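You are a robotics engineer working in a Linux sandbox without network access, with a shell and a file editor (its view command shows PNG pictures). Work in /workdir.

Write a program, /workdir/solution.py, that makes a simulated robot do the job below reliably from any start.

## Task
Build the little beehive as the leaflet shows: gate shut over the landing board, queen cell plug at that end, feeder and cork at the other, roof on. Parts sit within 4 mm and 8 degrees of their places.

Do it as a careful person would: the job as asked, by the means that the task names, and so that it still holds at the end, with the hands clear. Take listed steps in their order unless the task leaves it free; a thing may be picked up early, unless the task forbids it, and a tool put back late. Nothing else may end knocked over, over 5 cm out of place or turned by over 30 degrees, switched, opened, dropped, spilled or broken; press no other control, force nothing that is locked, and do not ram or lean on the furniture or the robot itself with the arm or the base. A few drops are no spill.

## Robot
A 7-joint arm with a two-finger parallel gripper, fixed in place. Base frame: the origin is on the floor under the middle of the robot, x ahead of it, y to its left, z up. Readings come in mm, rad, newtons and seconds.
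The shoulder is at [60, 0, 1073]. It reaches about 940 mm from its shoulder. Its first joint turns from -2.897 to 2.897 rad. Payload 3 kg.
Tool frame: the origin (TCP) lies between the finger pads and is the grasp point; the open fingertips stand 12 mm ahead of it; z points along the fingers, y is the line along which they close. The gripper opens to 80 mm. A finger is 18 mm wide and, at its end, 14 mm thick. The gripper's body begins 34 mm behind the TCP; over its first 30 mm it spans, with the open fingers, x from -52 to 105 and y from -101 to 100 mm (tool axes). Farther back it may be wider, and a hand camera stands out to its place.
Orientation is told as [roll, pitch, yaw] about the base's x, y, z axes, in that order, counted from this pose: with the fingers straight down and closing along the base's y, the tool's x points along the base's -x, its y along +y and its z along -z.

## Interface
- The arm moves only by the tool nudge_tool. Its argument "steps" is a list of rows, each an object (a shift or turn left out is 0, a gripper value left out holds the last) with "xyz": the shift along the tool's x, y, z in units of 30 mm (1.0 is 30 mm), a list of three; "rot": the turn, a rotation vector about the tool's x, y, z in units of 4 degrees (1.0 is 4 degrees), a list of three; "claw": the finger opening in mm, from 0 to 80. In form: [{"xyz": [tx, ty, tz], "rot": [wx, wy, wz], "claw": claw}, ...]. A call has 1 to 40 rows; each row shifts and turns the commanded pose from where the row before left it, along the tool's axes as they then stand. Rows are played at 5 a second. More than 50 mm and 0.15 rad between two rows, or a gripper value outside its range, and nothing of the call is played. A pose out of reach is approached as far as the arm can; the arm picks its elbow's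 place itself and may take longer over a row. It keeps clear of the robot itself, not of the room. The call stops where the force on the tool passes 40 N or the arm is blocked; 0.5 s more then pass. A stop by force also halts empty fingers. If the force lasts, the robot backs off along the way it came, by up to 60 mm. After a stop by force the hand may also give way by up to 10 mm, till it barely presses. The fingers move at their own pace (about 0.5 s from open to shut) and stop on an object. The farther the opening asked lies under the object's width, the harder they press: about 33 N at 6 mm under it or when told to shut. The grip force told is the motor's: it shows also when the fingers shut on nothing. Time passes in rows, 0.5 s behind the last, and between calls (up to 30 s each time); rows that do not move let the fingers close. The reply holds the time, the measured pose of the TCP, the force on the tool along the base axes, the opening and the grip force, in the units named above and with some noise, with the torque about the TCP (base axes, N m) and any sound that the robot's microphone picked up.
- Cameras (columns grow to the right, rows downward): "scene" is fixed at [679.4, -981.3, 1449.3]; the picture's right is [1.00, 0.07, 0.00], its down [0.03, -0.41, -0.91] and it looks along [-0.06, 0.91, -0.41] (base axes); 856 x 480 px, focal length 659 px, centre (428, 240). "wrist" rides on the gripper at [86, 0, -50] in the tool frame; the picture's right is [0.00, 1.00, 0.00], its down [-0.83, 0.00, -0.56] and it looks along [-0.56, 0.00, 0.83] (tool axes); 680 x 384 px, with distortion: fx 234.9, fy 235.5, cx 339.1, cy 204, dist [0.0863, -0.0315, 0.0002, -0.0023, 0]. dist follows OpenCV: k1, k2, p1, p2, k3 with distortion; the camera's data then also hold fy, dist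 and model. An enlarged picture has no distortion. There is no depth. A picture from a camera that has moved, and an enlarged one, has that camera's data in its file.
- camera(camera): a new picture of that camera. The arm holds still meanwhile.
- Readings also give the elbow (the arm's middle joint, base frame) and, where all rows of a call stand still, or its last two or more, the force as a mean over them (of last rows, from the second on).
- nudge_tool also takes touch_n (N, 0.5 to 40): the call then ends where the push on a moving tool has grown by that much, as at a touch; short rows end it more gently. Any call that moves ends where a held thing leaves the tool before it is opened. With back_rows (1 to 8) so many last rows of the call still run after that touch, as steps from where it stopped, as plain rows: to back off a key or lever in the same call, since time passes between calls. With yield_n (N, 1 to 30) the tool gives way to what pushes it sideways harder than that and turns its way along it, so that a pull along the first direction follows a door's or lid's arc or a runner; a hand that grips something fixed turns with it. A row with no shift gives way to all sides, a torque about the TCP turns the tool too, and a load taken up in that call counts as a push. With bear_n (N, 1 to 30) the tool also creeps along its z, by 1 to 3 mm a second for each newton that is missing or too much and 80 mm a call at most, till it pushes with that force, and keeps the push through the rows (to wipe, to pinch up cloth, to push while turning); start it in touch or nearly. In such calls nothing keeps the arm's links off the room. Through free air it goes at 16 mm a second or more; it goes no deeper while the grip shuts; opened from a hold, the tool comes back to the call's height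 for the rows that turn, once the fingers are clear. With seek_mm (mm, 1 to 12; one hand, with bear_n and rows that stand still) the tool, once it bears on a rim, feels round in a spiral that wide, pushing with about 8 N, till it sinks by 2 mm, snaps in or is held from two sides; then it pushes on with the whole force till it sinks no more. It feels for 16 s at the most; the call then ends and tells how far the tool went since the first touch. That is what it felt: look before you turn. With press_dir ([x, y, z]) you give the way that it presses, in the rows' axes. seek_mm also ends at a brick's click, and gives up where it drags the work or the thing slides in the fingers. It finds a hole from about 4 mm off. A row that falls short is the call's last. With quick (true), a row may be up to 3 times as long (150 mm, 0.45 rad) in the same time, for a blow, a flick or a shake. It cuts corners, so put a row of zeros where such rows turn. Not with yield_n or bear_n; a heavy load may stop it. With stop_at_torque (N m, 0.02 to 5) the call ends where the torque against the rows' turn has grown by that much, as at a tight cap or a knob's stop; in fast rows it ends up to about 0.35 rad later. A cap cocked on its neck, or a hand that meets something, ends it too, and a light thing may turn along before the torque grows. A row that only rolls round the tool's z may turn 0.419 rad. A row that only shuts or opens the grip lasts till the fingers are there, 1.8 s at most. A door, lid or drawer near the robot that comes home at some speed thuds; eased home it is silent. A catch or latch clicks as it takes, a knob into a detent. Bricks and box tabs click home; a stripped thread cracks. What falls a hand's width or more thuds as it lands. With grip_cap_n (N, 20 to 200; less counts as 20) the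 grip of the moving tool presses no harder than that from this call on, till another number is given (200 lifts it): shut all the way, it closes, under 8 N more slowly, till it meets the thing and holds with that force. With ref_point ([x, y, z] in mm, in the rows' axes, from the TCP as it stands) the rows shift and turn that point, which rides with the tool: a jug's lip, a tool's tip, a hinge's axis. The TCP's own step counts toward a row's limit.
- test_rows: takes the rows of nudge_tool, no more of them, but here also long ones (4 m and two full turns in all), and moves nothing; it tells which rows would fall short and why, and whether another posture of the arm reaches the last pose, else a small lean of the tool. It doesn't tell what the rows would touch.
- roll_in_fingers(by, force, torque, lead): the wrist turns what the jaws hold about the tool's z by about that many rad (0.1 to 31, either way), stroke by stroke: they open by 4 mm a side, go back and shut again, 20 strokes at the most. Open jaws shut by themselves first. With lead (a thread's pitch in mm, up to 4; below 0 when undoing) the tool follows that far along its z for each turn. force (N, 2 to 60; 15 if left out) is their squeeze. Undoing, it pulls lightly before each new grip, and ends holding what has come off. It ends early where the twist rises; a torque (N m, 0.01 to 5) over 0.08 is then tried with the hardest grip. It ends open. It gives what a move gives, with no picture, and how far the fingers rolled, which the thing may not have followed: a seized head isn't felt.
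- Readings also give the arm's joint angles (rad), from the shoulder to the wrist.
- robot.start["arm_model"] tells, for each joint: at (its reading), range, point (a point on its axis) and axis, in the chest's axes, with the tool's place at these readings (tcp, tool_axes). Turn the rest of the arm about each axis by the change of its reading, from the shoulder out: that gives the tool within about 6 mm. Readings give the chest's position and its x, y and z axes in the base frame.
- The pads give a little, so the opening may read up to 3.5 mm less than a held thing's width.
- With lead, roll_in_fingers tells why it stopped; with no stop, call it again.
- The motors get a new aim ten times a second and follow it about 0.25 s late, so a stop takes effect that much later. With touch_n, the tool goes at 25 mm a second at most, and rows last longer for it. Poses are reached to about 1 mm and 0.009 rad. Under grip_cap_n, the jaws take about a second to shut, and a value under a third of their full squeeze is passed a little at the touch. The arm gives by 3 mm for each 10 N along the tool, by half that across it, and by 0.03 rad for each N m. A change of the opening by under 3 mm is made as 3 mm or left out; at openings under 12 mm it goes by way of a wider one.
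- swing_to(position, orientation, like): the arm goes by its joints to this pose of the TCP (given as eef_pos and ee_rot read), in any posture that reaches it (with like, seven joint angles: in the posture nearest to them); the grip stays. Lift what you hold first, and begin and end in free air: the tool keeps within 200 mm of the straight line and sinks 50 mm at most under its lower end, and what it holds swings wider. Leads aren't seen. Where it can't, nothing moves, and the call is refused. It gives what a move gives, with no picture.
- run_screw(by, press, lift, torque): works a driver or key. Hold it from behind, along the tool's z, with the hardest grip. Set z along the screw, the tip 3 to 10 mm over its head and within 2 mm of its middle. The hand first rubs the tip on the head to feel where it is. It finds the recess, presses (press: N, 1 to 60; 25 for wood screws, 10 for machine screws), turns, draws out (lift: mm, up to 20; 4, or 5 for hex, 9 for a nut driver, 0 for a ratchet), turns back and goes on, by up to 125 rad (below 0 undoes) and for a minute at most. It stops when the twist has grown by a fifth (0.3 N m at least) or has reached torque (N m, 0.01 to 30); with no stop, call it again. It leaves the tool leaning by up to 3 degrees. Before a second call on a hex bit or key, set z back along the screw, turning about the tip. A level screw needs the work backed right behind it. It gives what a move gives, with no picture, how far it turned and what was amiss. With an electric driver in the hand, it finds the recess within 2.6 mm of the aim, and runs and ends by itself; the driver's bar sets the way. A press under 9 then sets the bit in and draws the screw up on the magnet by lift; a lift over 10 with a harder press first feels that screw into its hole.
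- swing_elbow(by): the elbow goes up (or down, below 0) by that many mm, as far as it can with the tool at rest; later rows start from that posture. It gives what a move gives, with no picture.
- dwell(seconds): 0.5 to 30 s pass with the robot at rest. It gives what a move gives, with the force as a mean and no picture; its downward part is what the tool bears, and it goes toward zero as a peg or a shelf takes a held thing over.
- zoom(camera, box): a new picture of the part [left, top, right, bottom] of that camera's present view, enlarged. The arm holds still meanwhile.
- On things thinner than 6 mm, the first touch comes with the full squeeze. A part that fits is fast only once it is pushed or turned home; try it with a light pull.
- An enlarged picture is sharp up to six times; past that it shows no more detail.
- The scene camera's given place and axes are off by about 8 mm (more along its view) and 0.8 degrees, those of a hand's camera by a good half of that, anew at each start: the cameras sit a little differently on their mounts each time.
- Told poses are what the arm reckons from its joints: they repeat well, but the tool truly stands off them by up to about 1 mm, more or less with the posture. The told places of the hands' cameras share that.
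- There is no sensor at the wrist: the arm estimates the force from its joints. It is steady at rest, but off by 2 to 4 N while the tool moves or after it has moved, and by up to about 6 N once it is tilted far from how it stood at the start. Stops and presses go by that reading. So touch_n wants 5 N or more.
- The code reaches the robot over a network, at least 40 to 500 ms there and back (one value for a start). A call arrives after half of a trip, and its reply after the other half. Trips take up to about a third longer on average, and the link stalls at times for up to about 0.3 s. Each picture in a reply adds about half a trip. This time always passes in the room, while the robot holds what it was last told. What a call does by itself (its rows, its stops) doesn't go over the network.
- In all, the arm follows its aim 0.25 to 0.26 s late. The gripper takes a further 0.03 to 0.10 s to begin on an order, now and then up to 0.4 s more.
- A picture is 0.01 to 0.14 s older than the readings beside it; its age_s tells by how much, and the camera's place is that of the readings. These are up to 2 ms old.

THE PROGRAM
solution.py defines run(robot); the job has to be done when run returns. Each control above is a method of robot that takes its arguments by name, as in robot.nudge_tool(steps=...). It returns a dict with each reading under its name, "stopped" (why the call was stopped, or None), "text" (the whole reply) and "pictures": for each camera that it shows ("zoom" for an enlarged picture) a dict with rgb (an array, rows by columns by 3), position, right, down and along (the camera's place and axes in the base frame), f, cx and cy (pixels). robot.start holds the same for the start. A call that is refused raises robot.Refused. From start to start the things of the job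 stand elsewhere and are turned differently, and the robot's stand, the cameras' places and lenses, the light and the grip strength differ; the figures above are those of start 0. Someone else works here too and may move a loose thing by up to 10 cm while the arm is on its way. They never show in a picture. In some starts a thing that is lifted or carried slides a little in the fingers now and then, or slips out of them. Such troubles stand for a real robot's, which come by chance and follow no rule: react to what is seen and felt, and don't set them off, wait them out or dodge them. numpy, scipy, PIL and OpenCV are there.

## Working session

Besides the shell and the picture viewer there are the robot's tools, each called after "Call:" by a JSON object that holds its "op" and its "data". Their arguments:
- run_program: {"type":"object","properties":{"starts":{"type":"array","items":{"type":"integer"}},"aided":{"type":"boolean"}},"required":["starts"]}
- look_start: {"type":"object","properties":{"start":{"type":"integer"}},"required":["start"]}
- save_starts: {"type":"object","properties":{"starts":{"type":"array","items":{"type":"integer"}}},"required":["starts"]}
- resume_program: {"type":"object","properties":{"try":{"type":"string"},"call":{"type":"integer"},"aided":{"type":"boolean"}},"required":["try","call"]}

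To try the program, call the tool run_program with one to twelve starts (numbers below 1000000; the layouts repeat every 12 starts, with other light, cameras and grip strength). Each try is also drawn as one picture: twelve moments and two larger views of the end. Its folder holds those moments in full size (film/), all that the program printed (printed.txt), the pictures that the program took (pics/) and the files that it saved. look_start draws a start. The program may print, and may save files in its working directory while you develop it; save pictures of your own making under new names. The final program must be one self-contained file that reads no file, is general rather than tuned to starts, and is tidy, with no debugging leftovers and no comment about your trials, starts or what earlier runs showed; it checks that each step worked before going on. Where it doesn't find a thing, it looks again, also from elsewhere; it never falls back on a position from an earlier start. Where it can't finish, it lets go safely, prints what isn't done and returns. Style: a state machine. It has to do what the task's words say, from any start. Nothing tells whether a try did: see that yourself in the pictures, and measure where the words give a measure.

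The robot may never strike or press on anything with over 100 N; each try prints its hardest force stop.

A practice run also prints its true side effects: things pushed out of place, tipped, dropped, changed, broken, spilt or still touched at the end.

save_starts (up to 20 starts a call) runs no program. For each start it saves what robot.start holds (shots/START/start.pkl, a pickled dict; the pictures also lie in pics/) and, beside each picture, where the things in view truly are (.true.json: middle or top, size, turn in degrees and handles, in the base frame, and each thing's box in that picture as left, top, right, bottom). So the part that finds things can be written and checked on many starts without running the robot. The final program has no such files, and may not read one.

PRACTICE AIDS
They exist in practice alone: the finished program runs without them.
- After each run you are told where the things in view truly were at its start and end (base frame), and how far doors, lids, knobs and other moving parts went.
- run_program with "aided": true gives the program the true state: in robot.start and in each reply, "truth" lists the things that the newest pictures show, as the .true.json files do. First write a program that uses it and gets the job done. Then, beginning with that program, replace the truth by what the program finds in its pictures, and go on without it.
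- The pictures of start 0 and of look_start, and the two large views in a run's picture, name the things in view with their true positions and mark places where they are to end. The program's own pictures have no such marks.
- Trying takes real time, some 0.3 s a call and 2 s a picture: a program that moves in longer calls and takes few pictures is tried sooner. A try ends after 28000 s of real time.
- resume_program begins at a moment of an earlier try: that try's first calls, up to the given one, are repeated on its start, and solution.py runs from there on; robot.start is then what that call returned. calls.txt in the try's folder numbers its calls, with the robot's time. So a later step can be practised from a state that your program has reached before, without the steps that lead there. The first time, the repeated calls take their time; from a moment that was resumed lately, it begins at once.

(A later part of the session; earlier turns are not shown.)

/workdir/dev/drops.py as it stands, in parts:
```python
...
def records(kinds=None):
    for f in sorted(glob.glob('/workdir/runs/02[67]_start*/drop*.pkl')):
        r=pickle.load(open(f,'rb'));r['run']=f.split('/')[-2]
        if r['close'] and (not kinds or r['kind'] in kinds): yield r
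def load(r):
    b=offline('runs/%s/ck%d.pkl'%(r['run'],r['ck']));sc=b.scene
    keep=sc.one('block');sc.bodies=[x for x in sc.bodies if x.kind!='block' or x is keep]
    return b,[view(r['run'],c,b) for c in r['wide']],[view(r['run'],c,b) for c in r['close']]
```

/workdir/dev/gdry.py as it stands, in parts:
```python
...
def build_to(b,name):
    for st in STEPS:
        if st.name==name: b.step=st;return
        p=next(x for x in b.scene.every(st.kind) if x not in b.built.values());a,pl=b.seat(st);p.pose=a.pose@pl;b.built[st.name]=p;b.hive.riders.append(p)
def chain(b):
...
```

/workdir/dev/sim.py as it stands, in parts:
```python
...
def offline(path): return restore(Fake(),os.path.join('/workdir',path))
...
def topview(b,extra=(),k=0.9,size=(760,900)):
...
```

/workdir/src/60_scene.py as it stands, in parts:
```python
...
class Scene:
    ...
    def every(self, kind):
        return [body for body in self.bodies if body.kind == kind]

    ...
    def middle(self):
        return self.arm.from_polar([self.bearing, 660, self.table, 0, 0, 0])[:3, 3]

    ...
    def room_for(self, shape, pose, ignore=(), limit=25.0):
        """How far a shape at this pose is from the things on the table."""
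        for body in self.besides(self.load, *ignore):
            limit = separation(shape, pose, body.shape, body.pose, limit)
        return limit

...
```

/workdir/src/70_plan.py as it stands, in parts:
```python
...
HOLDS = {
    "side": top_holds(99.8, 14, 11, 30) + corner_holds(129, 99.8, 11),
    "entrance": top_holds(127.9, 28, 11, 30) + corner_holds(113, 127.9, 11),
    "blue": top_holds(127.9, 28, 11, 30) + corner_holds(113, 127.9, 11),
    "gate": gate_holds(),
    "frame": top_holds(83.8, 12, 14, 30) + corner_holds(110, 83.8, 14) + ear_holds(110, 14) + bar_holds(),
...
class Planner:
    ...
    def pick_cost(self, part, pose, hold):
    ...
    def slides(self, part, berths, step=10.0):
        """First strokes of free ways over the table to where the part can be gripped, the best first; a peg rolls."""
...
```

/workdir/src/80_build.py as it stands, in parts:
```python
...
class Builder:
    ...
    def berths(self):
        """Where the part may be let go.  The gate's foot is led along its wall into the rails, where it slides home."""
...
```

```bash
cd /workdir; cat src/60_scene.py
```

```text
# ---------------------------------------------------------------- the scene

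SHOULDER_OVER_FOOT = 333.0
CRUISE = POST_TOP + 24
CERTAIN, FOUND, STILL_THERE = 0.78, 0.6, 0.35
ALL_SIDES = (-85, 0, 85, 170)
FENCE = 165.0
NEAR_RING = [(bearing, 450, 400, 0.26) for bearing in (-36, -12, 12, 32)]
OUTLOOKS = [(bearing, 500, 380, -0.2) for bearing in (-14, 14)]
FAR_RING = [(bearing, 640, 320, 0.17) for bearing in (38, 19, 0, -20, -40)]
INVENTORY = ({"roof": 1, "side": 2, "blue": 1, "entrance": 1, "frame": 3, "feeder": 1},
             {"wall rack": 1, "frame rack": 1, "cover": 2, "block": 1},
             {"stand": 1, "gate": 1, "plug": 1, "cork": 1})


class Scene:
    """What is known of the table and the things on it, and the safe ways for the hand among them."""

    def __init__(self, robot):
        self.arm = Arm(robot)
        self.camera = Camera(robot, self.arm)
        self.bodies, self.outposts, self.ground = [], [], None
        self.table = self.arm.shoulder[2] - SHOULDER_OVER_FOOT
        picture = robot.start["pictures"]["scene"]
        eye, along = np.array(picture["position"]), np.array(picture["along"])
        self.bearing = heading(eye + along * (self.table + 120 - eye[2]) / along[2] - self.arm.shoulder)

    def every(self, kind):
        return [body for body in self.bodies if body.kind == kind]

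    def one(self, kind):
        return next(iter(self.every(kind)), None)

    @property
    def middle(self):
        return self.arm.from_polar([self.bearing, 660, self.table, 0, 0, 0])[:3, 3]

    @property
    def load(self):
        return next((body for body in self.bodies if body.held), None)

    def besides(self, *bodies):
        return [body for body in self.bodies if body not in bodies]

    def rested(self, body):
        """The body's pose, set right down on the table, or a peg's on its block, if it nearly rests there."""
        rise = self.table + BLOCK_TOP - body.pose[2, 3]
        if body.kind in PEGS and body.pose[2, 2] > 0.98 and abs(rise) < 5:
            return raised(levelled(body.pose), rise)
        for rest in RESTS[body.kind]:
            upward = body.pose[:3, :3] @ rest[2, :3]
            rise = self.table + apply(rest, body.shape.middle)[2] - body.middle[2]
            if angle_between(upward, UP) < 6 and abs(rise) < 5:
                return raised(body.pivot @ twist([0, 0, 0, *np.cross(upward, UP)]) @ inv(body.pivot) @ body.pose, rise)
        return body.pose

    # -- room to move

    def room_for(self, shape, pose, ignore=(), limit=25.0):
        """How far a shape at this pose is from the things on the table."""
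        for body in self.besides(self.load, *ignore):
            limit = separation(shape, pose, body.shape, body.pose, limit)
        return limit

    def room_for_forearm(self, tool, ignore=(), limit=25.0):
        """How far the forearm is from the table and the things on it."""
        links = self.arm.links(tool)
        limit = min(limit, links[:, 2].min() - LINK_RADIUS - self.table)
        for body in self.besides(self.load, *ignore):
            if np.linalg.norm(links - body.middle, axis=1).min() < body.shape.radius + LINK_RADIUS + limit:
                points = apply(body.pose, body.shape.cloud[::3])
                limit = min(limit, np.linalg.norm(points[:, None] - links, axis=2).min() - LINK_RADIUS)
        return limit

    def carried(self, tool):
        """The shapes that move with the tool, each with its pose."""
        load = [(self.load.shape, tool @ self.load.pose)] if self.load else []
        return [(hand_shape(round(self.arm.gap)), tool)] + load

    def lowest(self, tool):
        return min(apply(pose, shape.points)[:, 2].min() for shape, pose in self.carried(tool)) - self.table

    def room_at(self, tool, limit=25.0):
        """The room round the arm with the hand as it is now, and round its load."""
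        limit = self.room_for_forearm(tool, limit=min(limit, self.lowest(tool)))
        for shape, pose in self.carried(tool):
            limit = self.room_for(shape, pose, limit=limit)
        return limit

    def lifted(self, tool, height):
        """The pose above this one where nothing of hand and load hangs lower than the height."""
        return raised(tool, max(0, height - self.lowest(tool)))

    def way_to(self, goal, start):
        """The poses of a free way: direct if that is clear, else over the top of things."""
        direct = self.arm.arc(start, goal)
        if goal[2, 2] < -0.93 or apart(start, goal)[0] < 100:
            if all(self.room_at(pose, 13) > 12 for pose in divide(start, direct, 25, 12)):
                return direct
        for extra, inward in itertools.product((0, 50, 120), (0, 70, 150)):
            first, last = (self.arm.within_reach(self.lifted(pose, CRUISE + extra), 4) for pose in (start, goal))
            between = [self.arm.within_reach(self.arm.from_polar(self.arm.polar(pose) - (0, inward, 0, 0, 0, 0)), 4)
                       for pose in (first, last)]
            way = [first, between[0], *self.arm.arc(*between), last]
            if all(self.room_at(pose, 13) > 12 for pose in divide(first, way, 30, 15)):
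                return way + [goal]
        raise Setback("there is no free way for the hand")

    def travel(self, goal):
        """Takes the hand to the pose; a leaning hand comes down only once the elbow is up."""
        way = self.way_to(goal, self.arm.aim)
        for leg in (way[:-1], way[-1:]) if goal[2, 2] > -0.93 and len(way) > 1 else (way,):
            self.arm.go(*leg, speed=170 if self.load else 230, rest=1)
            self.arm.raise_elbow()

    # -- looking

    def fenced(self, tool):
        """Whether the hand keeps near the kit, and so off the room's walls."""
        outline = cv2.convexHull(np.float32([self.arm.shoulder[:2], *self.outposts]))
        return not self.outposts or all(cv2.pointPolygonTest(outline, (x, y), True) > -FENCE
                                        for x, y, _ in apply(tool, hand_shape(80).points[::25]))

    def viewpoint(self, point, roll, distance, lean=16):
        """A free pose from which the camera has the point in the middle of its view, or None."""
        for share, extra in itertools.product((1, 0.5, 0), range(0, 300, 30)):
            facing = turn("z", heading(point - self.arm.shoulder) + share * roll) @ turn("y", lean) @ DOWN
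            eye = point - (distance + extra) * (facing @ self.camera.seat)[:3, 2]
            pose = self.arm.within_reach(shift(*eye) @ facing @ shift(*-self.camera.seat[:3, 3]), 20)
            if self.room_at(pose) > 20 and self.fenced(pose):
                return pose
        return None

    def exposure(self, body, tool):
        """The share of the body's edges that the camera would see from this pose."""
        eye = (tool @ self.camera.seat)[:3, 3]
        points = apply(body.pose, body.shape.points[body.shape.facing(apply(inv(body.pose), eye))])
        for other in self.besides(self.load):
            back = inv(other.pose)
            points = points[~other.shape.hides(apply(back, points), apply(back, eye))]
        return len(points) / len(body.shape.points)

    def best_sides(self, body, distance, lean):
        """The two rolls of the hand, well apart, from which the body shows best."""
        present, worth = self.arm.polar(self.arm.aim)[5], {}
        for roll in range(-100, 190, 20):
            pose = self.viewpoint(body.middle, roll, distance, lean)
            if pose is not None and abs(self.arm.polar(pose)[5] - roll) < 15:
                worth[roll] = self.exposure(body, pose) * distance / np.linalg.norm(pose[:3, 3] - body.middle)
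        best = max([*worth.values(), 0.01])
        pairs = [(a, b) for a in worth for b in worth if 60 <= abs(a - b) <= 100]
        return max(pairs, key=lambda pair: (worth[pair[0]] + worth[pair[1]]) / best - abs(pair[0] - present) / 600,
                   default=(-40, 40))

    def shoot(self, *bodies, margin=15):
        """A picture of the bodies and the margin round them."""
        corners = np.array(list(itertools.product(SIGNS, repeat=3)))
        return self.camera.shoot(np.vstack([
            apply(self.arm.aim @ body.pose if body.held else body.pose,
                  body.shape.middle + corners * (body.shape.high - body.shape.middle + margin)) for body in bodies]))

    def views_of(self, body, rolls, distance, margin=15, lean=16):
        """Pictures of the body from several sides."""
        views = []
        self.arm.fingers(80)
        for roll in rolls or self.best_sides(body, distance, lean):
            pose = self.viewpoint(body.middle, roll, distance, lean)
            if pose is not None:
                self.travel(pose)
                views.append(self.shoot(body, margin=margin))
        if not views:
            raise Setback(f"there is no room to look at the {body.kind}")
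        return views

    def sweep(self, stations=NEAR_RING + FAR_RING, turned=0):
        """Pictures of the whole table."""
        views = []
        self.arm.fingers(80)
        for bearing, radius, height, lean in stations:
            pose = self.arm.from_polar([self.bearing + bearing + turned, radius, self.table + height, 0, lean, 0])
            self.arm.go(self.lifted(self.arm.aim, 300), *self.arm.arc(self.lifted(self.arm.aim, 300), pose), speed=240, rest=1)
            self.arm.raise_elbow()
            views.append(self.camera.shoot())
        return views

    def chart(self, views, known, table=None):
        return Chart(views, known, self.middle, 520, table or self.table)

    def learn_table_tone(self, views):
        spots = np.array([self.arm.from_polar([self.bearing + bearing, radius, self.table, 0, 0, 0])[:3, 3]
                          for bearing in range(-30, 31, 3) for radius in range(520, 860, 30)])
        tones = [tone(view.sample(view.project(spots)[0][None])[0])[view.shows(spots, [])] for view in views]
        self.camera.table_tone = np.median(np.concatenate(tones), axis=0)

    def find_hive(self, views):
        """Looks for the hive's floor, first level with the arm's foot and then at other heights."""
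        for height in self.table + np.array([0, -30, 30, -60, 60]):
            for pose in self.chart(views, [], height).candidates("hive", 0, 2):
                hive = Body("hive", pose)
                best = best_views(hive, views, [], 1)
                fit(hive, best, [], spread(5, 5, 7, 0.5, 0.5, 2))
                if merit_of(hive, best, []) > 0.7:
                    hive.pose = levelled(hive.pose)
                    return hive
        raise Setback("the hive's floor is not in sight")

    def calibrate(self, hive, views):
        """Finds how the camera sits on the hand, from the hive as it shows from several sides."""
        sightings, points = [], hive.shape.points[::100]
        for view in views:
            seen = Body("hive", hive.pose)
            if view.shows(apply(seen.pose, points), []).mean() > 0.7:
                if fit(seen, [view], [], spread(6, 6, 8, 0.5, 0.5, 1)) > 0.55:
                    sightings.append((view.told, apply(inv(view.pose) @ seen.pose, points)))

        def misfit(x):
            true = apply(hive.pose @ twist([*x[6:9], 0, 0, x[9]]), points)
            return np.concatenate([(apply(told @ twist(x[:6]), local) - true).ravel() for told, local in sightings]
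                                  + [x[:6] / spread(10, 10, 10, 1, 1, 1)])

        if len(sightings) < 4:
            raise Setback("the hive's floor does not show well enough")
        x = least_squares(misfit, np.zeros(10), loss="soft_l1").x
        self.camera.error, hive.pose = twist(x[:6]), hive.pose @ twist([*x[6:9], 0, 0, x[9]])
        for _ in range(2):
            settle({hive: spread(2, 2, 2, 0.01, 0.01, 1)}, views, self.bodies, spread(2, 2, 2, 0.3, 0.3, 0.3))
        self.table = hive.pose[2, 3]

    def sightings(self, body, views, middle, half):
        """Where the views may show the body, at rest or fallen, within so far of the middle; the likeliest first."""
        others = self.besides(body, *body.riders)
        known = [other for other in others if other.kind not in ("block", "stand")]
        found = search(body, Chart(views, known, middle, half + 60, self.table), others, 3)
        if body.kind != "hive":
            top = middle[2] + 50 if half < 100 else self.table + CRUISE
            found += search_fallen(body, views, others, np.r_[middle[:2] - half, self.table], np.r_[middle[:2] + half, top])
        return sorted((pair for pair in found if self.depth_in_kit(pair[1].middle) > -FENCE), key=lambda pair: -pair[0])

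    def leads(self, body):
        """Yields likely poses of a lost body: round where it was last seen, and then on the whole table."""
        below = body.twin(raised(body.pose, min(0, self.table + 60 - body.middle[2])))
        for near in (True, False):
            views = self.views_of(below, (-70, 0, 70), 300, 130) if near else self.sweep(turned=-6)
            places = []
            for merit, lead in self.sightings(body, views, *((below.middle, 220) if near else (self.middle, 460))):
                if merit > STILL_THERE and len(places) < 3 and all(np.linalg.norm(lead.middle - place) > 60 for place in places):
                    places.append(lead.middle)
                    yield lead

    def refind(self, body):
        """Finds a body that has been moved or has fallen; each lead gets a close look from all sides."""
        results = []
        for lead in self.leads(body):
            views = self.views_of(lead, ALL_SIDES, 170 + 0.8 * body.shape.radius, 45, 12)
            results += [(merit, found, views) for merit, found in self.sightings(body, views, lead.middle, 55)[:1]]
            log("  refind", body.kind, lead.middle.round(), *[(round(m, 2), f.middle.round(), f.pose[2, :3]) for m, f, _ in results[-1:]])
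            if results and results[-1][0] > CERTAIN:
                break
        merit, found, views = max(results, key=lambda result: result[0], default=(0, None, None))
        if merit < FOUND:
            raise Setback(f"the {body.kind} is not in sight")
        body.put(found.pose)
        if body.kind == "entrance":
            face_rails(body, views, self.bodies)
        overlay(views[-1], self.bodies, "refind_" + body.kind)

    def confirm(self, body, views, doubt=on_table(2, 1)):
        """Fits a standing body to new pictures; it is a setback if it has been moved."""
        before = body.pose
        share = fit(body, views, self.bodies, doubt)
        log("  confirm", body.kind, round(share, 2), six(inv(before) @ body.pose)[[0, 1, 5]])
        if share < STILL_THERE:
            body.put(before)
            raise Setback(f"the {body.kind} is not where it was")

    def missing(self, group):
        return {kind: count - len(self.every(kind)) for kind, count in group.items() if count > len(self.every(kind))}

    def take_stock(self, views, around=None):
        """Searches the views for everything that is not known yet, big things first."""
        for group in filter(self.missing, INVENTORY):
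            chart = Chart(views, self.bodies, around.middle, 240, self.table) if around else self.chart(views, self.bodies)
            for kind, count in self.missing(group).items():
                for merit, body in search(Body(kind), chart, self.bodies, count):
                    log("  found", kind, round(merit, 2), body.middle.round())
                    if merit > FOUND:
                        self.enter(body, views)

    def look_closer(self):
        """Searches for what is still missing in closer pictures round the things that are known."""
        for body in [body for kind in ("block", "gate", "cover", "blue") for body in self.every(kind)]:
            if any(map(self.missing, INVENTORY)):
                self.take_stock(self.views_of(body, (-60, 0, 60), 260, 130), body)

    def enter(self, body, views):
        if body.kind == "entrance":
            face_rails(body, views, self.bodies)
        self.bodies.append(body)

    def depth_in_kit(self, point):
        """How far the point is inside the area that the kit first took up, where there is sure to be table."""
        return cv2.pointPolygonTest(self.ground, (point[0], point[1]), True)

    def free_spots(self, near, radius):
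        """Places among the kit with this much bare table round them, the nearest first."""
        grid = np.array([(*near[:2] + step, self.table + 5) for step in
                         np.mgrid[-420:421:20, -420:421:20].reshape(2, -1).T])
        grid = grid[[self.depth_in_kit(spot) > 0 for spot in grid]]
        room = np.full(len(grid), 999.0)
        for body in self.besides(self.load):
            footprint = apply(body.pose, body.shape.cloud[::4])[:, :2]
            room = np.minimum(room, np.linalg.norm(grid[:, None, :2] - footprint, axis=2).min(1))
        spots = []
        for k in np.argsort(np.linalg.norm(grid - near, axis=1) - 3 * np.minimum(room, 2 * radius)):
            if room[k] > radius and all(np.linalg.norm(grid[k] - spot) > 35 for spot in spots):
                spots.append(grid[k] - 5 * UP)
        return spots

    def touch_table(self):
        """The table's true height, felt with the fingertips on the hive's nearest post."""
        tops = apply(self.one("hive").pose, [(69 * a, 77 * b, POST_TOP + FINGERTIP) for a in SIGNS for b in SIGNS])
        top = min(tops, key=lambda point: np.linalg.norm(point - self.arm.shoulder))
        pose = shift(*top) @ turn("z", heading(top - self.arm.shoulder)) @ DOWN
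        self.arm.fingers(0)
        self.travel(raised(pose, 45))
        self.confirm(self.one("hive").twin(self.one("hive").pose), [self.shoot(self.one("hive"))])
        self.arm.go(raised(pose, 10), speed=100, rest=1)
        touched = not self.arm.feel(raised(pose, -8), 5, 8)
        height = self.arm.pose[2, 3] - top[2]
        self.arm.go(raised(pose, 45))
        return self.table + height if touched else self.table

    def survey(self):
        """Finds the table and the kit, and calibrates the camera on the way."""
        views = self.sweep(NEAR_RING)
        self.learn_table_tone(views)
        hive = self.find_hive(views)
        self.bodies, self.table, self.bearing = [hive], hive.pose[2, 3], heading(hive.middle - self.arm.shoulder)
        views += self.sweep(OUTLOOKS + FAR_RING)
        self.learn_table_tone(views)
        for turned in (0, -12, 12):
            views += self.sweep(OUTLOOKS, turned) if turned else []
            self.bodies += [body for merit, body in search(Body("leaflet"), self.chart(views, [hive]), [hive]) if merit > FOUND]
            if self.one("leaflet"):
                break
        views += self.views_of(hive, ALL_SIDES, 300, lean=20)
        self.calibrate(hive, views)
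        for leaflet in self.every("leaflet"):
            fit(leaflet, views, self.bodies, spread(4, 4, 2, 1, 1, 1))
            self.bodies = self.besides(leaflet) + [Body("easel", leaflet.pose)]
        self.take_stock(views)
        self.outposts = [body.middle[:2] for body in self.bodies if body.kind not in ("easel", "gate", "plug")]
        self.look_closer()
        feet = np.vstack([apply(body.pose, body.shape.points) for body in self.bodies if body.kind not in ("gate", "plug")])
        self.ground = cv2.convexHull(np.float32(feet[feet[:, 2] < self.table + 6, :2]))
        table = self.touch_table()
        log("  table", self.table, table, [(b.kind, b.middle.round()) for b in self.bodies])
        standing = [body for body in self.bodies if body.kind in ("hive", "roof", "cover", "block")]
        for body in self.bodies:
            body.pose = raised(body.pose, table - self.table)
        self.camera.error = shift(z=(self.table - table) * 0.83) @ shift(y=(table - self.table) * 0.56) @ self.camera.error
        self.table = table
        for body in standing:
            body.pose = levelled(raised(body.pose, table - body.pose[2, 3]))
        for _ in range(2):
            settle({body: spread(2, 2, 0.03, 0.01, 0.01, 1) for body in standing}, views, self.bodies,
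                   spread(2, 2, 2, 0.3, 0.3, 0.3))
        for body in self.bodies:
            if body.kind in ("feeder", "gate", *SMALL, *RACKS):
                body.pose = self.rested(body)
                settle({body: on_table(2, 2)}, views, self.bodies)
        return views
```

```bash
cd /workdir; cat mk lgs; cat dev/devtail.py dev/sim.py dev/dry.py dev/gdry.py dev/drops.py dev/dropdata.py
```

```text
#!/bin/sh
# ./mk "dict(steps=4,setbacks=1,ck='/workdir/runs/x/ck33.pkl')"
cd /workdir; (cat src/*.py dev/devtail.py; echo "DEV=${1:-dict()}") > solution.py; python3 -m py_compile solution.py && wc -l solution.py
#!/bin/sh
# ./lgs RUN 'pattern' [lines] : log from the first line that matches
n=$(grep -n "$2" runs/$1*/log.txt | head -1 | cut -d: -f1)
tail -n +$n runs/$1*/log.txt | grep -v -e elbow -e "  off " -e "as was asked" -e "STATE \(locate\|plan\|carry\|release\|choose\|insert\)" | sed -e 's/ \+/ /g' -e 's/\[ /[/g' | cut -c1-${W:-175} | head -${3:-40}
# ---- dev instrumentation
import pickle as _pk, time as _time, os as _os
from PIL import Image as _Im
_LOG=open('log.txt','w');_T0=_time.time();_N=[0]
np.set_printoptions(precision=2,suppress=True,linewidth=200)
def log(*a):
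    print('[%d %ds]'%(_N[0],_time.time()-_T0),*a,file=_LOG,flush=True)
class _Spy:
    def __init__(s,r): s.r=r;s.start=r.start;s.Refused=r.Refused;s.truth=r.start.get('truth')
    def __getattr__(s,n):
        f=getattr(s.r,n)
        def g(**k):
            _N[0]+=1;rep=f(**k)
            if rep.get('truth'): s.truth=rep['truth']
            if rep.get('stopped'): log('  stop:',rep['stopped'],np.round(rep['ft_force'],1))
            if n=='nudge_tool' and ('short' in rep['text'] or DEV.get('verbose')): log('  text:',rep['text'][:300].replace(chr(10),' | '))
            return rep
        return g
def six(T):
    u=untwist(T);return np.r_[u[:3],np.degrees(u[3:])]
def overlay(view,bodies,name,k=2):
    im=cv2.resize(np.clip(view.image,0,255).astype('u1'),None,fx=k,fy=k,interpolation=cv2.INTER_CUBIC)
    for b in bodies:
        if b.kind in('rack',): continue
        for u in Outline(b,view,bodies).spots(): cv2.circle(im,(int((u[0]+.5)*k),int((u[1]+.5)*k)),1,(255,0,255) if b.held else (0,255,255),-1)
    _Im.fromarray(im).save('v%03d_%s.jpg'%(_N[0],name),quality=88)
def checkpoint(b):
    sc=b.scene;c=sc.camera;ix=sc.bodies.index
    _pk.dump(dict(bodies=[(x.kind,x.pose,[ix(r) for r in x.riders]) for x in sc.bodies],built={k:ix(v) for k,v in b.built.items()},table=sc.table,bearing=sc.bearing,outposts=sc.outposts,ground=sc.ground,
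        error=c.error,seat=c.seat,tone=c.table_tone,lens={k:(v if k!='rgb' else np.zeros(v.shape,'u1')) for k,v in c.lens.items()},shoulder=b.arm.shoulder),open('ck%d.pkl'%(_N[0]+_BASE[0]),'wb'))
    log('CHECKPOINT',_N[0]+_BASE[0],len(b.built),'table %.1f'%sc.table)
_BASE=[0]
def restore(robot,path):
    d=_pk.load(open(path,'rb'));_BASE[0]=int(path.split('ck')[-1][:-4])
    rep=robot.dwell(seconds=.5);st=dict(robot.start);st.update(rep)
    st['pictures']=dict(wrist=d['lens'],scene=dict(position=[0,0,2000.],along=[.1,0,-1.]));st['arm_model']=dict(point=[d['shoulder']-st['chest position']]);robot.start=st
    b=Builder(robot);sc=b.scene;c=sc.camera
    sc.bodies=[Body(k if k!='rack' else 'cork',p if k!='rack' else shift(z=-999)) for k,p,_ in d['bodies']]
    for x,(_,_,r) in zip(sc.bodies,d['bodies']): x.riders=[sc.bodies[i] for i in r]
    b.built={k:sc.bodies[i] for k,i in d['built'].items()};sc.table=d['table'];sc.bearing=d['bearing'];sc.outposts=d['outposts'];sc.ground=d.get('ground',cv2.convexHull(np.float32(sc.outposts)))
    sc.bodies=[x for x in sc.bodies if x.pose[2,3]>0]
    c.error,c.seat,c.table_tone=d['error'],d['seat'],d['tone'];c.seats=[0]*20
    return b
def run(robot):
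    robot=_Spy(robot)
    global MOST_SETBACKS
    MOST_SETBACKS=DEV.get('setbacks',MOST_SETBACKS)
    if DEV.get('steps'): del STEPS[DEV['steps']:]
    if DEV.get('ck'): b=restore(robot,DEV['ck']);b.run(b.choose)
    else: Builder(robot).run()
# dev: offline planner harness:  exec(open('dev/sim.py').read()); b=offline('runs/x/ck150.pkl')
import sys,glob,os,pickle,time; sys.path.insert(0,'/workdir/dev')
from mont import mont
os.chdir('/tmp')
for _f in sorted(glob.glob('/workdir/src/*.py'))+['/workdir/dev/devtail.py']: exec(compile(open(_f).read(),_f,'exec'))
DEV={}
def log(*a): print(*a)
class Fake:
    class Refused(Exception): pass
    def __init__(s):
        s.start=pickle.load(open('/workdir/shots/0/start.pkl','rb'))
    def dwell(s,**k): return {k:v for k,v in s.start.items() if k not in('pictures',)}
    def test_rows(s,**k): return {}
def offline(path): return restore(Fake(),os.path.join('/workdir',path))
def why(b,part,berths):
    P=b.planner
    for h in HOLDS[part.kind]:
        tool=part.pose@h.approach;hand=hand_shape(round(h.opening))
        print(six(h.approach).round(),'pick %.1f'%P.pick_cost(part,part.pose,h),'strain %.1f'%P.strain(tool),'low %.1f'%(apply(tool,hand.points)[:,2].min()-b.scene.table),'room %.1f'%b.scene.room_for(hand,tool,[part]),
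          'self %.1f'%min(separation(hand,standoff(tool,d),part.shape,part.pose,9) for d in (0,15,40)),'place',np.round([P.place_cost(part,x,h) for x in berths[:4]],1),b.arm.polar(tool).round(1))
def topview(b,extra=(),k=0.9,size=(760,900)):
    R=turn('z',-heading(b.hive.middle-b.arm.shoulder));im=np.full((size[0],size[1],3),255,'u1')
    def px(p): q=apply(R,np.atleast_2d(p)-b.arm.shoulder);return np.c_[size[1]/2-q[:,1]*k,size[0]-(q[:,0]-280)*k].astype(np.int32)
    for shape,pose,col,name in [(x.shape,x.pose,(0,0,0) if x.kind!='rack' else (180,180,180),x.kind) for x in b.scene.bodies]+list(extra):
        for so in shape.solids:
            c=apply(pose,[(x,y,z) for x,y in so.outline for z in(so.bottom,so.top)]);cv2.polylines(im,[cv2.convexHull(px(c))],True,col,1)
    cv2.polylines(im,[px(np.c_[b.scene.ground[:,0],np.zeros(len(b.scene.ground))])],True,(0,200,0),1)
    return im
exec(open('/workdir/dev/sim.py').read())
b=offline(sys.argv[1])
for st in STEPS:
    if st.name in b.built: continue
    loose=[x for x in b.scene.every(st.kind) if x not in b.built.values()]
    if not loose: print(st.name,'MISSING');break
    b.step=st;b.part=min(loose,key=b.effort)
    for it in range(8):
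        B=b.berths();t0=time.time();r=b.planner.route(b.part,B,st.kind!='roof')
        if not r:
            d=next(filter(None,itertools.starmap(b.planner.dragging,b.planner.pulls(b.part,B))),None)
            if not d: print(st.name,'NO DRAG',b.part.middle);break
            print(st.name,'%.1fs drag'%(time.time()-t0),d[0].kind,d[2].round(),b.arm.polar(d[1]).round(1));d[0].pose=shift(*d[2]*.8)@d[0].pose;continue
        h,be=r;t=be.pose@h.pose
        if st.kind not in('side','blue','entrance','frame') or h.cost: print(st.name,'%.1fs'%(time.time()-t0),be.anchor and be.anchor.kind,'hold',HOLDS[st.kind].index(h),'cost %.1f %.1f'%(b.planner.pick_cost(b.part,b.part.pose,h),b.planner.place_cost(b.part,be,h)),b.arm.polar(b.part.pose@h.approach).round(1)[[1,3,4,5]],b.arm.polar(t).round(1)[[1,3,4,5]])
        b.part.pose=be.pose
        if be.anchor and be.anchor.kind!='stand': break
    a,p=b.seat(st);b.part.pose=a.pose@p;b.built[st.name]=b.part;b.hive.riders.append(b.part)
# plan the gate in each layout (optionally with random poses):  python3 dev/gdry.py N seeds
exec(open('/workdir/dev/sim.py').read())
def build_to(b,name):
    for st in STEPS:
        if st.name==name: b.step=st;return
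        p=next(x for x in b.scene.every(st.kind) if x not in b.built.values());a,pl=b.seat(st);p.pose=a.pose@pl;b.built[st.name]=p;b.hive.riders.append(p)
def chain(b):
    out=[]
    for it in range(7):
        B=b.berths();r=b.planner.route(b.part,B)
        if not r:
            d=next(filter(None,itertools.starmap(b.planner.dragging,b.planner.pulls(b.part,B))),None)
            if not d: return out+['FAIL']
            out.append('drag %s%s'%(d[0].kind,d[2][:2].round()));d[0].pose=shift(*d[2]*(.5 if d[0].kind in PEGS else .85))@d[0].pose;continue
        h,be=r;t=be.pose@h.pose
        out.append('%s h%d(%.0f/%.0f)%s'%('place' if be.anchor else 'stage',HOLDS[b.part.kind].index(h),b.planner.pick_cost(b.part,b.part.pose,h),b.planner.place_cost(b.part,be,h),''))
        b.part.pose=be.pose
        if be.anchor: return out
    return out+['LOOP']
if __name__=='__main__':
  kind={'gate':'gate','plug':'queen cell plug'}[sys.argv[1]];n=int(sys.argv[2])
  for k in map(int,sys.argv[3:]):
    rnd=np.random.default_rng(k)
    for j in range(n):
        b=offline('dev/L/ck%d.pkl'%(1000+k));sc=b.scene
        if not sc.one('stand'): sc.bodies.append(Body('stand',shift(558,148,740)@turn('z',-48)))
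        b.part=sc.one(sys.argv[1]);home=sc.one('stand') if kind=='gate' else sc.one('block')
        while j:
            if j==1 and kind=='gate': b.part.pose=home.pose@turn('z',180*(k%2));break
            b.part.pose=shift(*home.middle[:2]+rnd.uniform(-110,110,2),740)@turn('z',rnd.uniform(0,360))@shift(*-apply(STANCES[b.part.kind],b.part.shape.middle)[:2])@STANCES[b.part.kind]
            if sc.room_for(b.part.shape,b.part.pose,[b.part])>0 and sc.depth_in_kit(b.part.middle)>-45: break
        build_to(b,kind);t0=time.time();print(k,j,*chain(b),'%.0fs'%(time.time()-t0),end=' | ',flush=True)
    print()
exec(open('/workdir/dev/shot.py').read())
def records(kinds=None):
    for f in sorted(glob.glob('/workdir/runs/02[67]_start*/drop*.pkl')):
        r=pickle.load(open(f,'rb'));r['run']=f.split('/')[-2]
        if r['close'] and (not kinds or r['kind'] in kinds): yield r
def load(r):
    b=offline('runs/%s/ck%d.pkl'%(r['run'],r['ck']));sc=b.scene
    keep=sc.one('block');sc.bodies=[x for x in sc.bodies if x.kind!='block' or x is keep]
    return b,[view(r['run'],c,b) for c in r['wide']],[view(r['run'],c,b) for c in r['close']]
# dev: drop parts on purpose (aided) and record views of where they fall
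_NAMES=dict(side='notched side wall',blue='blue end wall',entrance='entrance wall',frame='wax frame',feeder='red feeder',gate='entrance gate',cover='cover board',plug='queen cell plug',cork='cork stopper',roof='hive roof')
_carry,_seat=Builder.carry,Builder.seat
def _mids(robot,kind):
    t=robot.truth;t=t['things'] if isinstance(t,dict) else t
    return [(np.array(x['centre']),x) for x in t if x['name'].startswith(_NAMES[kind]) and 'centre' in x]
def seat(self,step):
    if step.on=='walls' and 'second side wall' not in self.built: return self.hive,step.place
    if step.kind in PEGS: return self.hive,shift(0,29,155)
    return _seat(self,step)
def carry(self):
    if self.step.name not in DROPS: return _carry(self)
    sc,arm,part=self.scene,self.arm,self.part;robot=arm.robot
    goal=arm.within_reach(sc.lifted(self.tool_for(self.berth.stops[0]),CRUISE-6),4)
    way=divide(arm.aim,sc.way_to(goal,arm.aim),34)
    k=min(len(way)-1,int(RNG.integers(4,11)) if part.kind in RACKED else int(RNG.integers(2,max(3,len(way)))))
    rows=rows_through(arm.aim,way[:k+1]);rows[k]['claw']=min(80,self.hold.width+10)
    arm.note(robot.nudge_tool(steps=rows));arm.aim=arm.pose
    part.pose,part.held=arm.pose@part.pose,False;lost=part.middle
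    arm.move(arm.within_reach(sc.lifted(arm.aim,CRUISE+30),4))
    sc.bodies.remove(part);probe=Body(part.kind,shift(*lost[:2],sc.table));wide=[];seen=[]
    arm.fingers(80)
    for roll in (-70,0,70):
        p=sc.viewpoint(probe.middle,roll,300,16)
        if p is not None: sc.travel(p);sc.shoot(probe,margin=110);wide.append(_N[0]);seen+=_mids(robot,part.kind)
    seen=[s for s in seen if all(np.linalg.norm(s[0]-o.middle)>12 for o in sc.every(part.kind))]
    rec=dict(kind=part.kind,lost=lost,wide=wide,close=[],k=k,true=None)
    if seen:
        mid,raw=seen[-1];rec.update(true=mid,raw=raw)
        if np.linalg.norm(mid-apply(self.home.pose,part.shape.middle))<15 and abs(mid[2]-apply(self.home.pose,part.shape.middle)[2])<3 and part.kind in RACKED:
            log('DROP back',part.kind,k);part.pose=self.home.pose;sc.bodies.append(part);self.moves=0;return self.plan
        if mid[2]>700:
            probe=Body(part.kind,shift(*mid-part.shape.middle))
            for roll in (-85,0,85,170):
                p=sc.viewpoint(mid,roll,220,12)
                if p is not None: sc.travel(p);sc.shoot(probe,margin=35);rec['close'].append(_N[0])
    checkpoint(self);rec['ck']=_N[0];_pk.dump(rec,open('drop%d.pkl'%_N[0],'wb'));log('DROP',part.kind,k,lost.round(),rec['true'])
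    if seen and mid[2]>700: sc.bodies.append(Body('block',shift(*mid-(0,0,15))))
    STEPS.remove(self.step)
    return self.choose
def give_up(self):
    if not self.step or self.scene.load: return None
    STEPS.remove(self.step);return self.choose
Builder.carry,Builder.seat,Builder.give_up=carry,seat,give_up
def run(robot):
    global DROPS,RNG,MOST_SETBACKS
    robot=_Spy(robot);MOST_SETBACKS=3
    RNG=np.random.default_rng(int(robot.start['pictures']['wrist']['rgb'].sum()))
    w=int(RNG.integers(0,5));names=[s.name for s in STEPS]
    keep=names[:min(w,3)+1]+(names[5:6+2*(w-4)] if w>3 else names[5:6])
    DROPS={keep[-1],'feeder','first cover','gate','cork','queen cell plug'}|({names[w]} if w<4 else set())
    order=keep+['feeder','gate','first cover','queen cell plug','cork']
    STEPS[:]=[STEPS[names.index(n)] for n in order];log(order,DROPS)
    Builder(robot).run()
```

```bash
cd /workdir; export OMP_NUM_THREADS=1; (for k in 00 01 02 03 04 05; do echo "== $k"; python3 dev/dry.py dev/L2/ck10$k.pkl 2>&1; done > /tmp/dryA.txt &  for k in 06 07 08 09 10 11; do echo "== $k"; python3 dev/dry.py dev/L2/ck10$k.pkl 2>&1; done > /tmp/dryB.txt; wait); cat /tmp/dryA.txt /tmp/dryB.txt | grep -E "==|NO DRAG|MISSING|Error|drag|Traceback" | cut -c1-140
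```

```text
== 00
roof 2.3s drag roof [-75. -29.   0.] [ 12.7 775.2 780.1  -0.   -0.   -0. ]
== 01
roof 2.4s drag roof [-46. -16.   0.] [ 20.  795.6 782.2  -0.1  -0.1  15.9]
roof 2.0s drag roof [-79. -21.   0.] [ 21.  774.2 780.    0.   -0.    0. ]
== 02
gate 16.7s drag gate [-49.  51.   0.] [ 30.5 409.2 766.8   0.   -0.    0.3]
gate 15.2s drag gate [-39.  59.   0.] [ 38.4 400.4 766.8   0.   -0.    0.3]
== 03
second cover 12.4s drag cover [-38. -74.   0.] [ 19.8 765.2 767.7  -0.   -0.  -15. ]
roof 3.5s drag roof [-58.   4.   0.] [ 11.6 784.2 779.7   0.   -0.    0. ]
roof 2.9s drag roof [-51.  -9.   0.] [ 12.5 760.5 779.7   0.   -0.    0. ]
== 04
queen cell plug 5.8s drag plug [32.  3.  0.] [ 21.9 552.2 777.4   0.4   0.2  88.1]
roof 2.4s drag roof [-28. -16.   0.] [ 10.5 799.4 780.4   0.   -0.1   0. ]
roof 2.4s drag roof [-56. -22.   0.] [ 10.  786.9 779.7   0.   -0.    0. ]
== 05
second cover 15.0s drag cover [ 15. -63.   0.] [ 28.9 649.6 768.1   0.    0.   90. ]
roof 2.7s drag roof [-30. -12.   0.] [ 14.7 813.4 781.4   0.   -0.2   0. ]
roof 2.6s drag roof [-30. -12.   0.] [ 14.4 780.9 780.    0.   -0.    0. ]
== 06
second cover 15.7s drag cover [ 44. 100.   0.] [ 26.5 681.4 770.3   0.1  -0.  104.4]
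== 07
second cover 10.0s drag cover [ 18. -48.   0.] [ 17.1 678.4 769.1   0.    0.   90. ]
queen cell plug 0.9s drag plug [-11. -20.   0.] [ 12.5 503.3 772.7   0.   -0.   13.5]
roof 3.6s drag roof [-49. -19.   0.] [ 10.9 770.4 781.2   0.   -0.    0. ]
== 08
second cover 8.6s drag cover [17. 15.  0.] [  0.9 714.2 768.4   0.   -0.    0. ]
roof 2.9s drag roof [-54.   5.   0.] [  7.4 782.9 780.4   0.   -0.    0. ]
roof 2.6s drag roof [-57.   2.   0.] [  8.1 760.8 780.4   0.   -0.    0. ]
== 09
gate 3.7s drag gate [16. -1.  0.] [-21.7 537.1 766.4   0.    0.  120.2]
gate 4.4s drag gate [-5. 41.  0.] [-21.9 538.7 770.2   0.1   0.2 105.8]
roof 2.0s drag roof [-23.  22.   0.] [-35.3 780.1 780.    0.   -0.    0. ]
roof 1.8s drag roof [-41.  40.   0.] [-35.  774.5 780.    0.   -0.    0. ]
== 10
second cover 14.0s drag roof [  9. -51.   0.] [ 11.9 787.3 780.2   0.   -0.    0. ]
second cover 8.2s drag cover [-28. -99.   0.] [ 19.4 747.2 768.2   0.    0.  105. ]
roof 2.5s drag roof [-51.  -2.   0.] [  9.2 785.8 780.2   0.   -0.    0. ]
roof 2.2s drag roof [-65.  -2.   0.] [  9.5 765.7 780.2   0.   -0.    0. ]
== 11
gate 10.6s drag gate [ 36. -20.   0.] [ 29.5 591.4 767.    0.   -0.   75. ]
roof 3.0s drag roof [-32.  -4.   0.] [ 17.8 814.6 781.9  -0.   -0.2  -0. ]
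roof 2.7s drag roof [-45. -14.   0.] [ 18.1 782.4 780.6  -0.   -0.   -0. ]
roof 2.3s drag roof [-40.   2.   0.] [ 18.2 765.1 780.6  -0.   -0.   -0. ]
```

```bash
cd /workdir; cat dev/shot.py; ls runs/026_start12 | head -30; ls runs | tail -5; nproc
```

```text
# dev: recorded pictures by call number:  b=at('023_start60',501); v=view('023_start60',501,b,gap)
exec(open('/workdir/dev/rec.py').read().split("if __name__")[0])
def calls(run): return [l.split() for l in open(f'/workdir/runs/{run}/calls.txt') if l[0].isdigit()]
def picfile(run,call):
    z=[int(c[0]) for c in calls(run) if c[-1]=='zoom' or 'zoom' in c];return zooms('runs/'+run)[z.index(call)]
def at(run,call):
    c=[int(f.split('ck')[-1][:-4]) for f in glob.glob(f'/workdir/runs/{run}/ck*.pkl')]
    return offline(f'runs/{run}/ck{max(k for k in c if k<=call)}.pkl')
def view(run,call,b,gap=80): return View(pic(picfile(run,call)),b.scene.camera,gap)
def shots(run,name): return [int(os.path.basename(f)[1:].split('_')[0]) for f in sorted(glob.glob(f'/workdir/runs/{run}/v*_{name}.jpg'))]
def draw(v,bodies,k=2):
    im=cv2.resize(np.clip(v.image,0,255).astype('u1'),None,fx=k,fy=k,interpolation=cv2.INTER_CUBIC)
    for x in bodies:
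        for u in Outline(x,v,bodies).spots(): cv2.circle(im,(int((u[0]+.5)*k),int((u[1]+.5)*k)),1,(255,0,255) if x.held else (0,255,255),-1)
    return im
calls.txt
ck110.pkl
ck143.pkl
ck170.pkl
ck262.pkl
ck284.pkl
ck49.pkl
ck74.pkl
ck84.pkl
drop110.pkl
drop143.pkl
drop170.pkl
drop74.pkl
film
film.png
log.txt
pics
pose110.pkl
pose143.pkl
pose170.pkl
pose74.pkl
printed.txt
solution.py
v053_sight_side.jpg
v079_sight_frame.jpg
v088_sight_feeder.jpg
v115_sight_gate.jpg
v119_sight_gate.jpg
v121_sight_gate.jpg
v148_sight_cover.jpg
027_start19
027_start20
027_start21
027_start22
027_start23
2
```

```bash
cd /workdir; export OMP_NUM_THREADS=1; cat > dev/fdry.py <<'E'
# plan the recovery of recorded falls:  python3 dev/fdry.py half kinds...
exec(open('/workdir/dev/drops.py').read())
exec(open('/workdir/dev/gdry.py').read().split("if __name__")[0].split("\n",2)[2])
NAME=dict(side='second side wall',blue='blue wall',entrance='entrance wall',frame='second frame',feeder='feeder',gate='gate',cover='second cover',plug='queen cell plug',cork='cork')
def fallen(r):
    f='/workdir/runs/%s/pose%d.pkl'%(r['run'],r['ck'])
    if not os.path.exists(f): return None
    pose=pickle.load(open(f,'rb'))
    lay=int(r['run'].split('start')[1])%12
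    b=offline('dev/L2/ck%d.pkl'%(1000+lay));sc=b.scene
    part=min(sc.every(r['kind']),key=b.effort);sc.bodies.remove(part);sc.bodies.append(part)
    build_to(b,NAME[r['kind']]);part.pose=pose;b.part=part
    return b
if __name__=='__main__':
  for k,r in enumerate(records(sys.argv[2:])):
    if k%2!=int(sys.argv[1]) and sys.argv[1]!='2': continue
    b=fallen(r)
    if not b: continue
    p=b.part;t0=time.time();m=p.middle
    print(r['run'][4:],r['ck'],r['kind'],'r%.0f z%.0f'%(np.hypot(*(m-b.arm.shoulder)[:2]),m[2]-b.scene.table),'up',p.pose[2,:3].round(2),'room %.0f'%b.scene.room_for(p.shape,p.pose,[p]),end=' ')
    print(*chain(b),'%.0fs'%(time.time()-t0),flush=True)
E
(timeout 560 python3 dev/fdry.py 0 frame feeder > /tmp/a.txt 2>&1 & timeout 560 python3 dev/fdry.py 1 frame feeder > /tmp/b.txt 2>&1; wait); cat /tmp/a.txt /tmp/b.txt | cut -c1-220
```

```text
start12 110 feeder r800 z9 up [-0. -1. -0.] room 3 drag feeder[  6. -81.] drag feeder[-15. -17.] stage h211(11/16) place h19(6/4) 28s
start13 293 feeder r770 z22 up [-0.18 -0.98  0.08] room -0 stage h212(11/11) place h6(4/4) 31s
start14 147 feeder r876 z8 up [ 0. -1. -0.] room -1 FAIL 7s
start15 216 feeder r831 z10 up [ 0.01 -1.    0.  ] room -2 drag feeder[-77.  29.] drag feeder[-77.  35.] FAIL 20s
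start16 198 feeder r805 z9 up [ 0. -1.  0.] room 6 drag feeder[-58. -10.] drag feeder[-11.  -4.] stage h198(11/14) place h13(4/4) 22s
start17 269 feeder r626 z165 up [-0.63 -0.11  0.77] room -5 place h1(2/3) 1s
start19 186 frame r524 z58 up [0. 0. 1.] room -2 place h1(1/3) 0s
start20 203 feeder r703 z26 up [-0.01 -1.    0.01] room -1 stage h210(14/13) place h6(4/4) 28s
start21 181 feeder r868 z9 up [-0. -1.  0.] room 25 stage h210(10/20) place h21(10/4) 14s
start23 183 frame r587 z59 up [ 0.    0.36 -0.93] room -5 stage h28(11/21) stage h6(8/7) place h0(1/3) 19s
start13 267 frame r642 z20 up [-0.2   0.98  0.04] room -3 stage h70(13/9) place h0(1/4) 3s
start14 121 frame r591 z72 up [-1.  0.  0.] room -1 stage h56(10/12) place h2(5/4) 4s
start15 190 frame r548 z60 up [-0. -0.  1.] room -0 place h0(1/4) 0s
start17 243 frame r545 z42 up [0. 0. 1.] room 11 place h1(1/4) 0s
start18 111 feeder r736 z59 up [-0.   -0.01  1.  ] room -1 place h0(1/4) 1s
start19 213 feeder r708 z63 up [-0.69 -0.36  0.63] room -2 place h0(3/3) 0s
start21 155 frame r566 z59 up [-0.    0.45  0.89] room 1 place h0(2/4) 0s
start22 117 frame r744 z19 up [-0.07  0.98 -0.2 ] room -0 drag frame[7. 9.] drag frame[ 9. -7.] drag frame[-9.  7.] drag frame[ 9. -7.] drag frame[-9.  7.] drag frame[ 9. -7.] drag frame[-9.  7.] LOOP 96s
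start23 208 feeder r890 z8 up [ 0. -1.  0.] room 8 FAIL 12s
```

```bash
cd /workdir; export OMP_NUM_THREADS=1; cat > /tmp/t1.py <<'E'
__name__='x'
exec(open('/workdir/dev/fdry.py').read())
ims=[]
for r in records(['frame','feeder']):
    if (r['run'][-2:],r['ck']) not in (('14',147),('15',216),('23',208),('22',117)): continue
    b=fallen(r);p=b.part;P=b.planner
    ims.append(topview(b,[(p.shape,p.pose,(0,0,255),'')],k=.8,size=(600,760)))
    picks=[(i,round(P.pick_cost(p,p.pose,h),1)) for i,h in enumerate(HOLDS[p.kind]) if P.pick_cost(p,p.pose,h)<np.inf]
    print(r['run'],p.middle.round(),picks,[s.round() for s in P.slides(p,b.berths())])
cv2.imwrite('/tmp/m.png',np.vstack([np.hstack(ims[:2]),np.hstack(ims[2:])]))
E
python3 /tmp/t1.py
```

```text
027_start14 [415. 801. 749.] [] []
027_start15 [554. 668. 750.] [] [array([-139.,   53.,    0.]), array([-119.,   62.,    0.])]
027_start22 [471. 621. 759.] [(71, np.float64(12.2))] [array([6., 8., 0.]), array([ 8., -6.,  0.]), array([-6., -8.,  0.]), array([14.,  1.,  0.]), array([  1., -14.,   0.])]
027_start23 [435. 808. 749.] [] []
```

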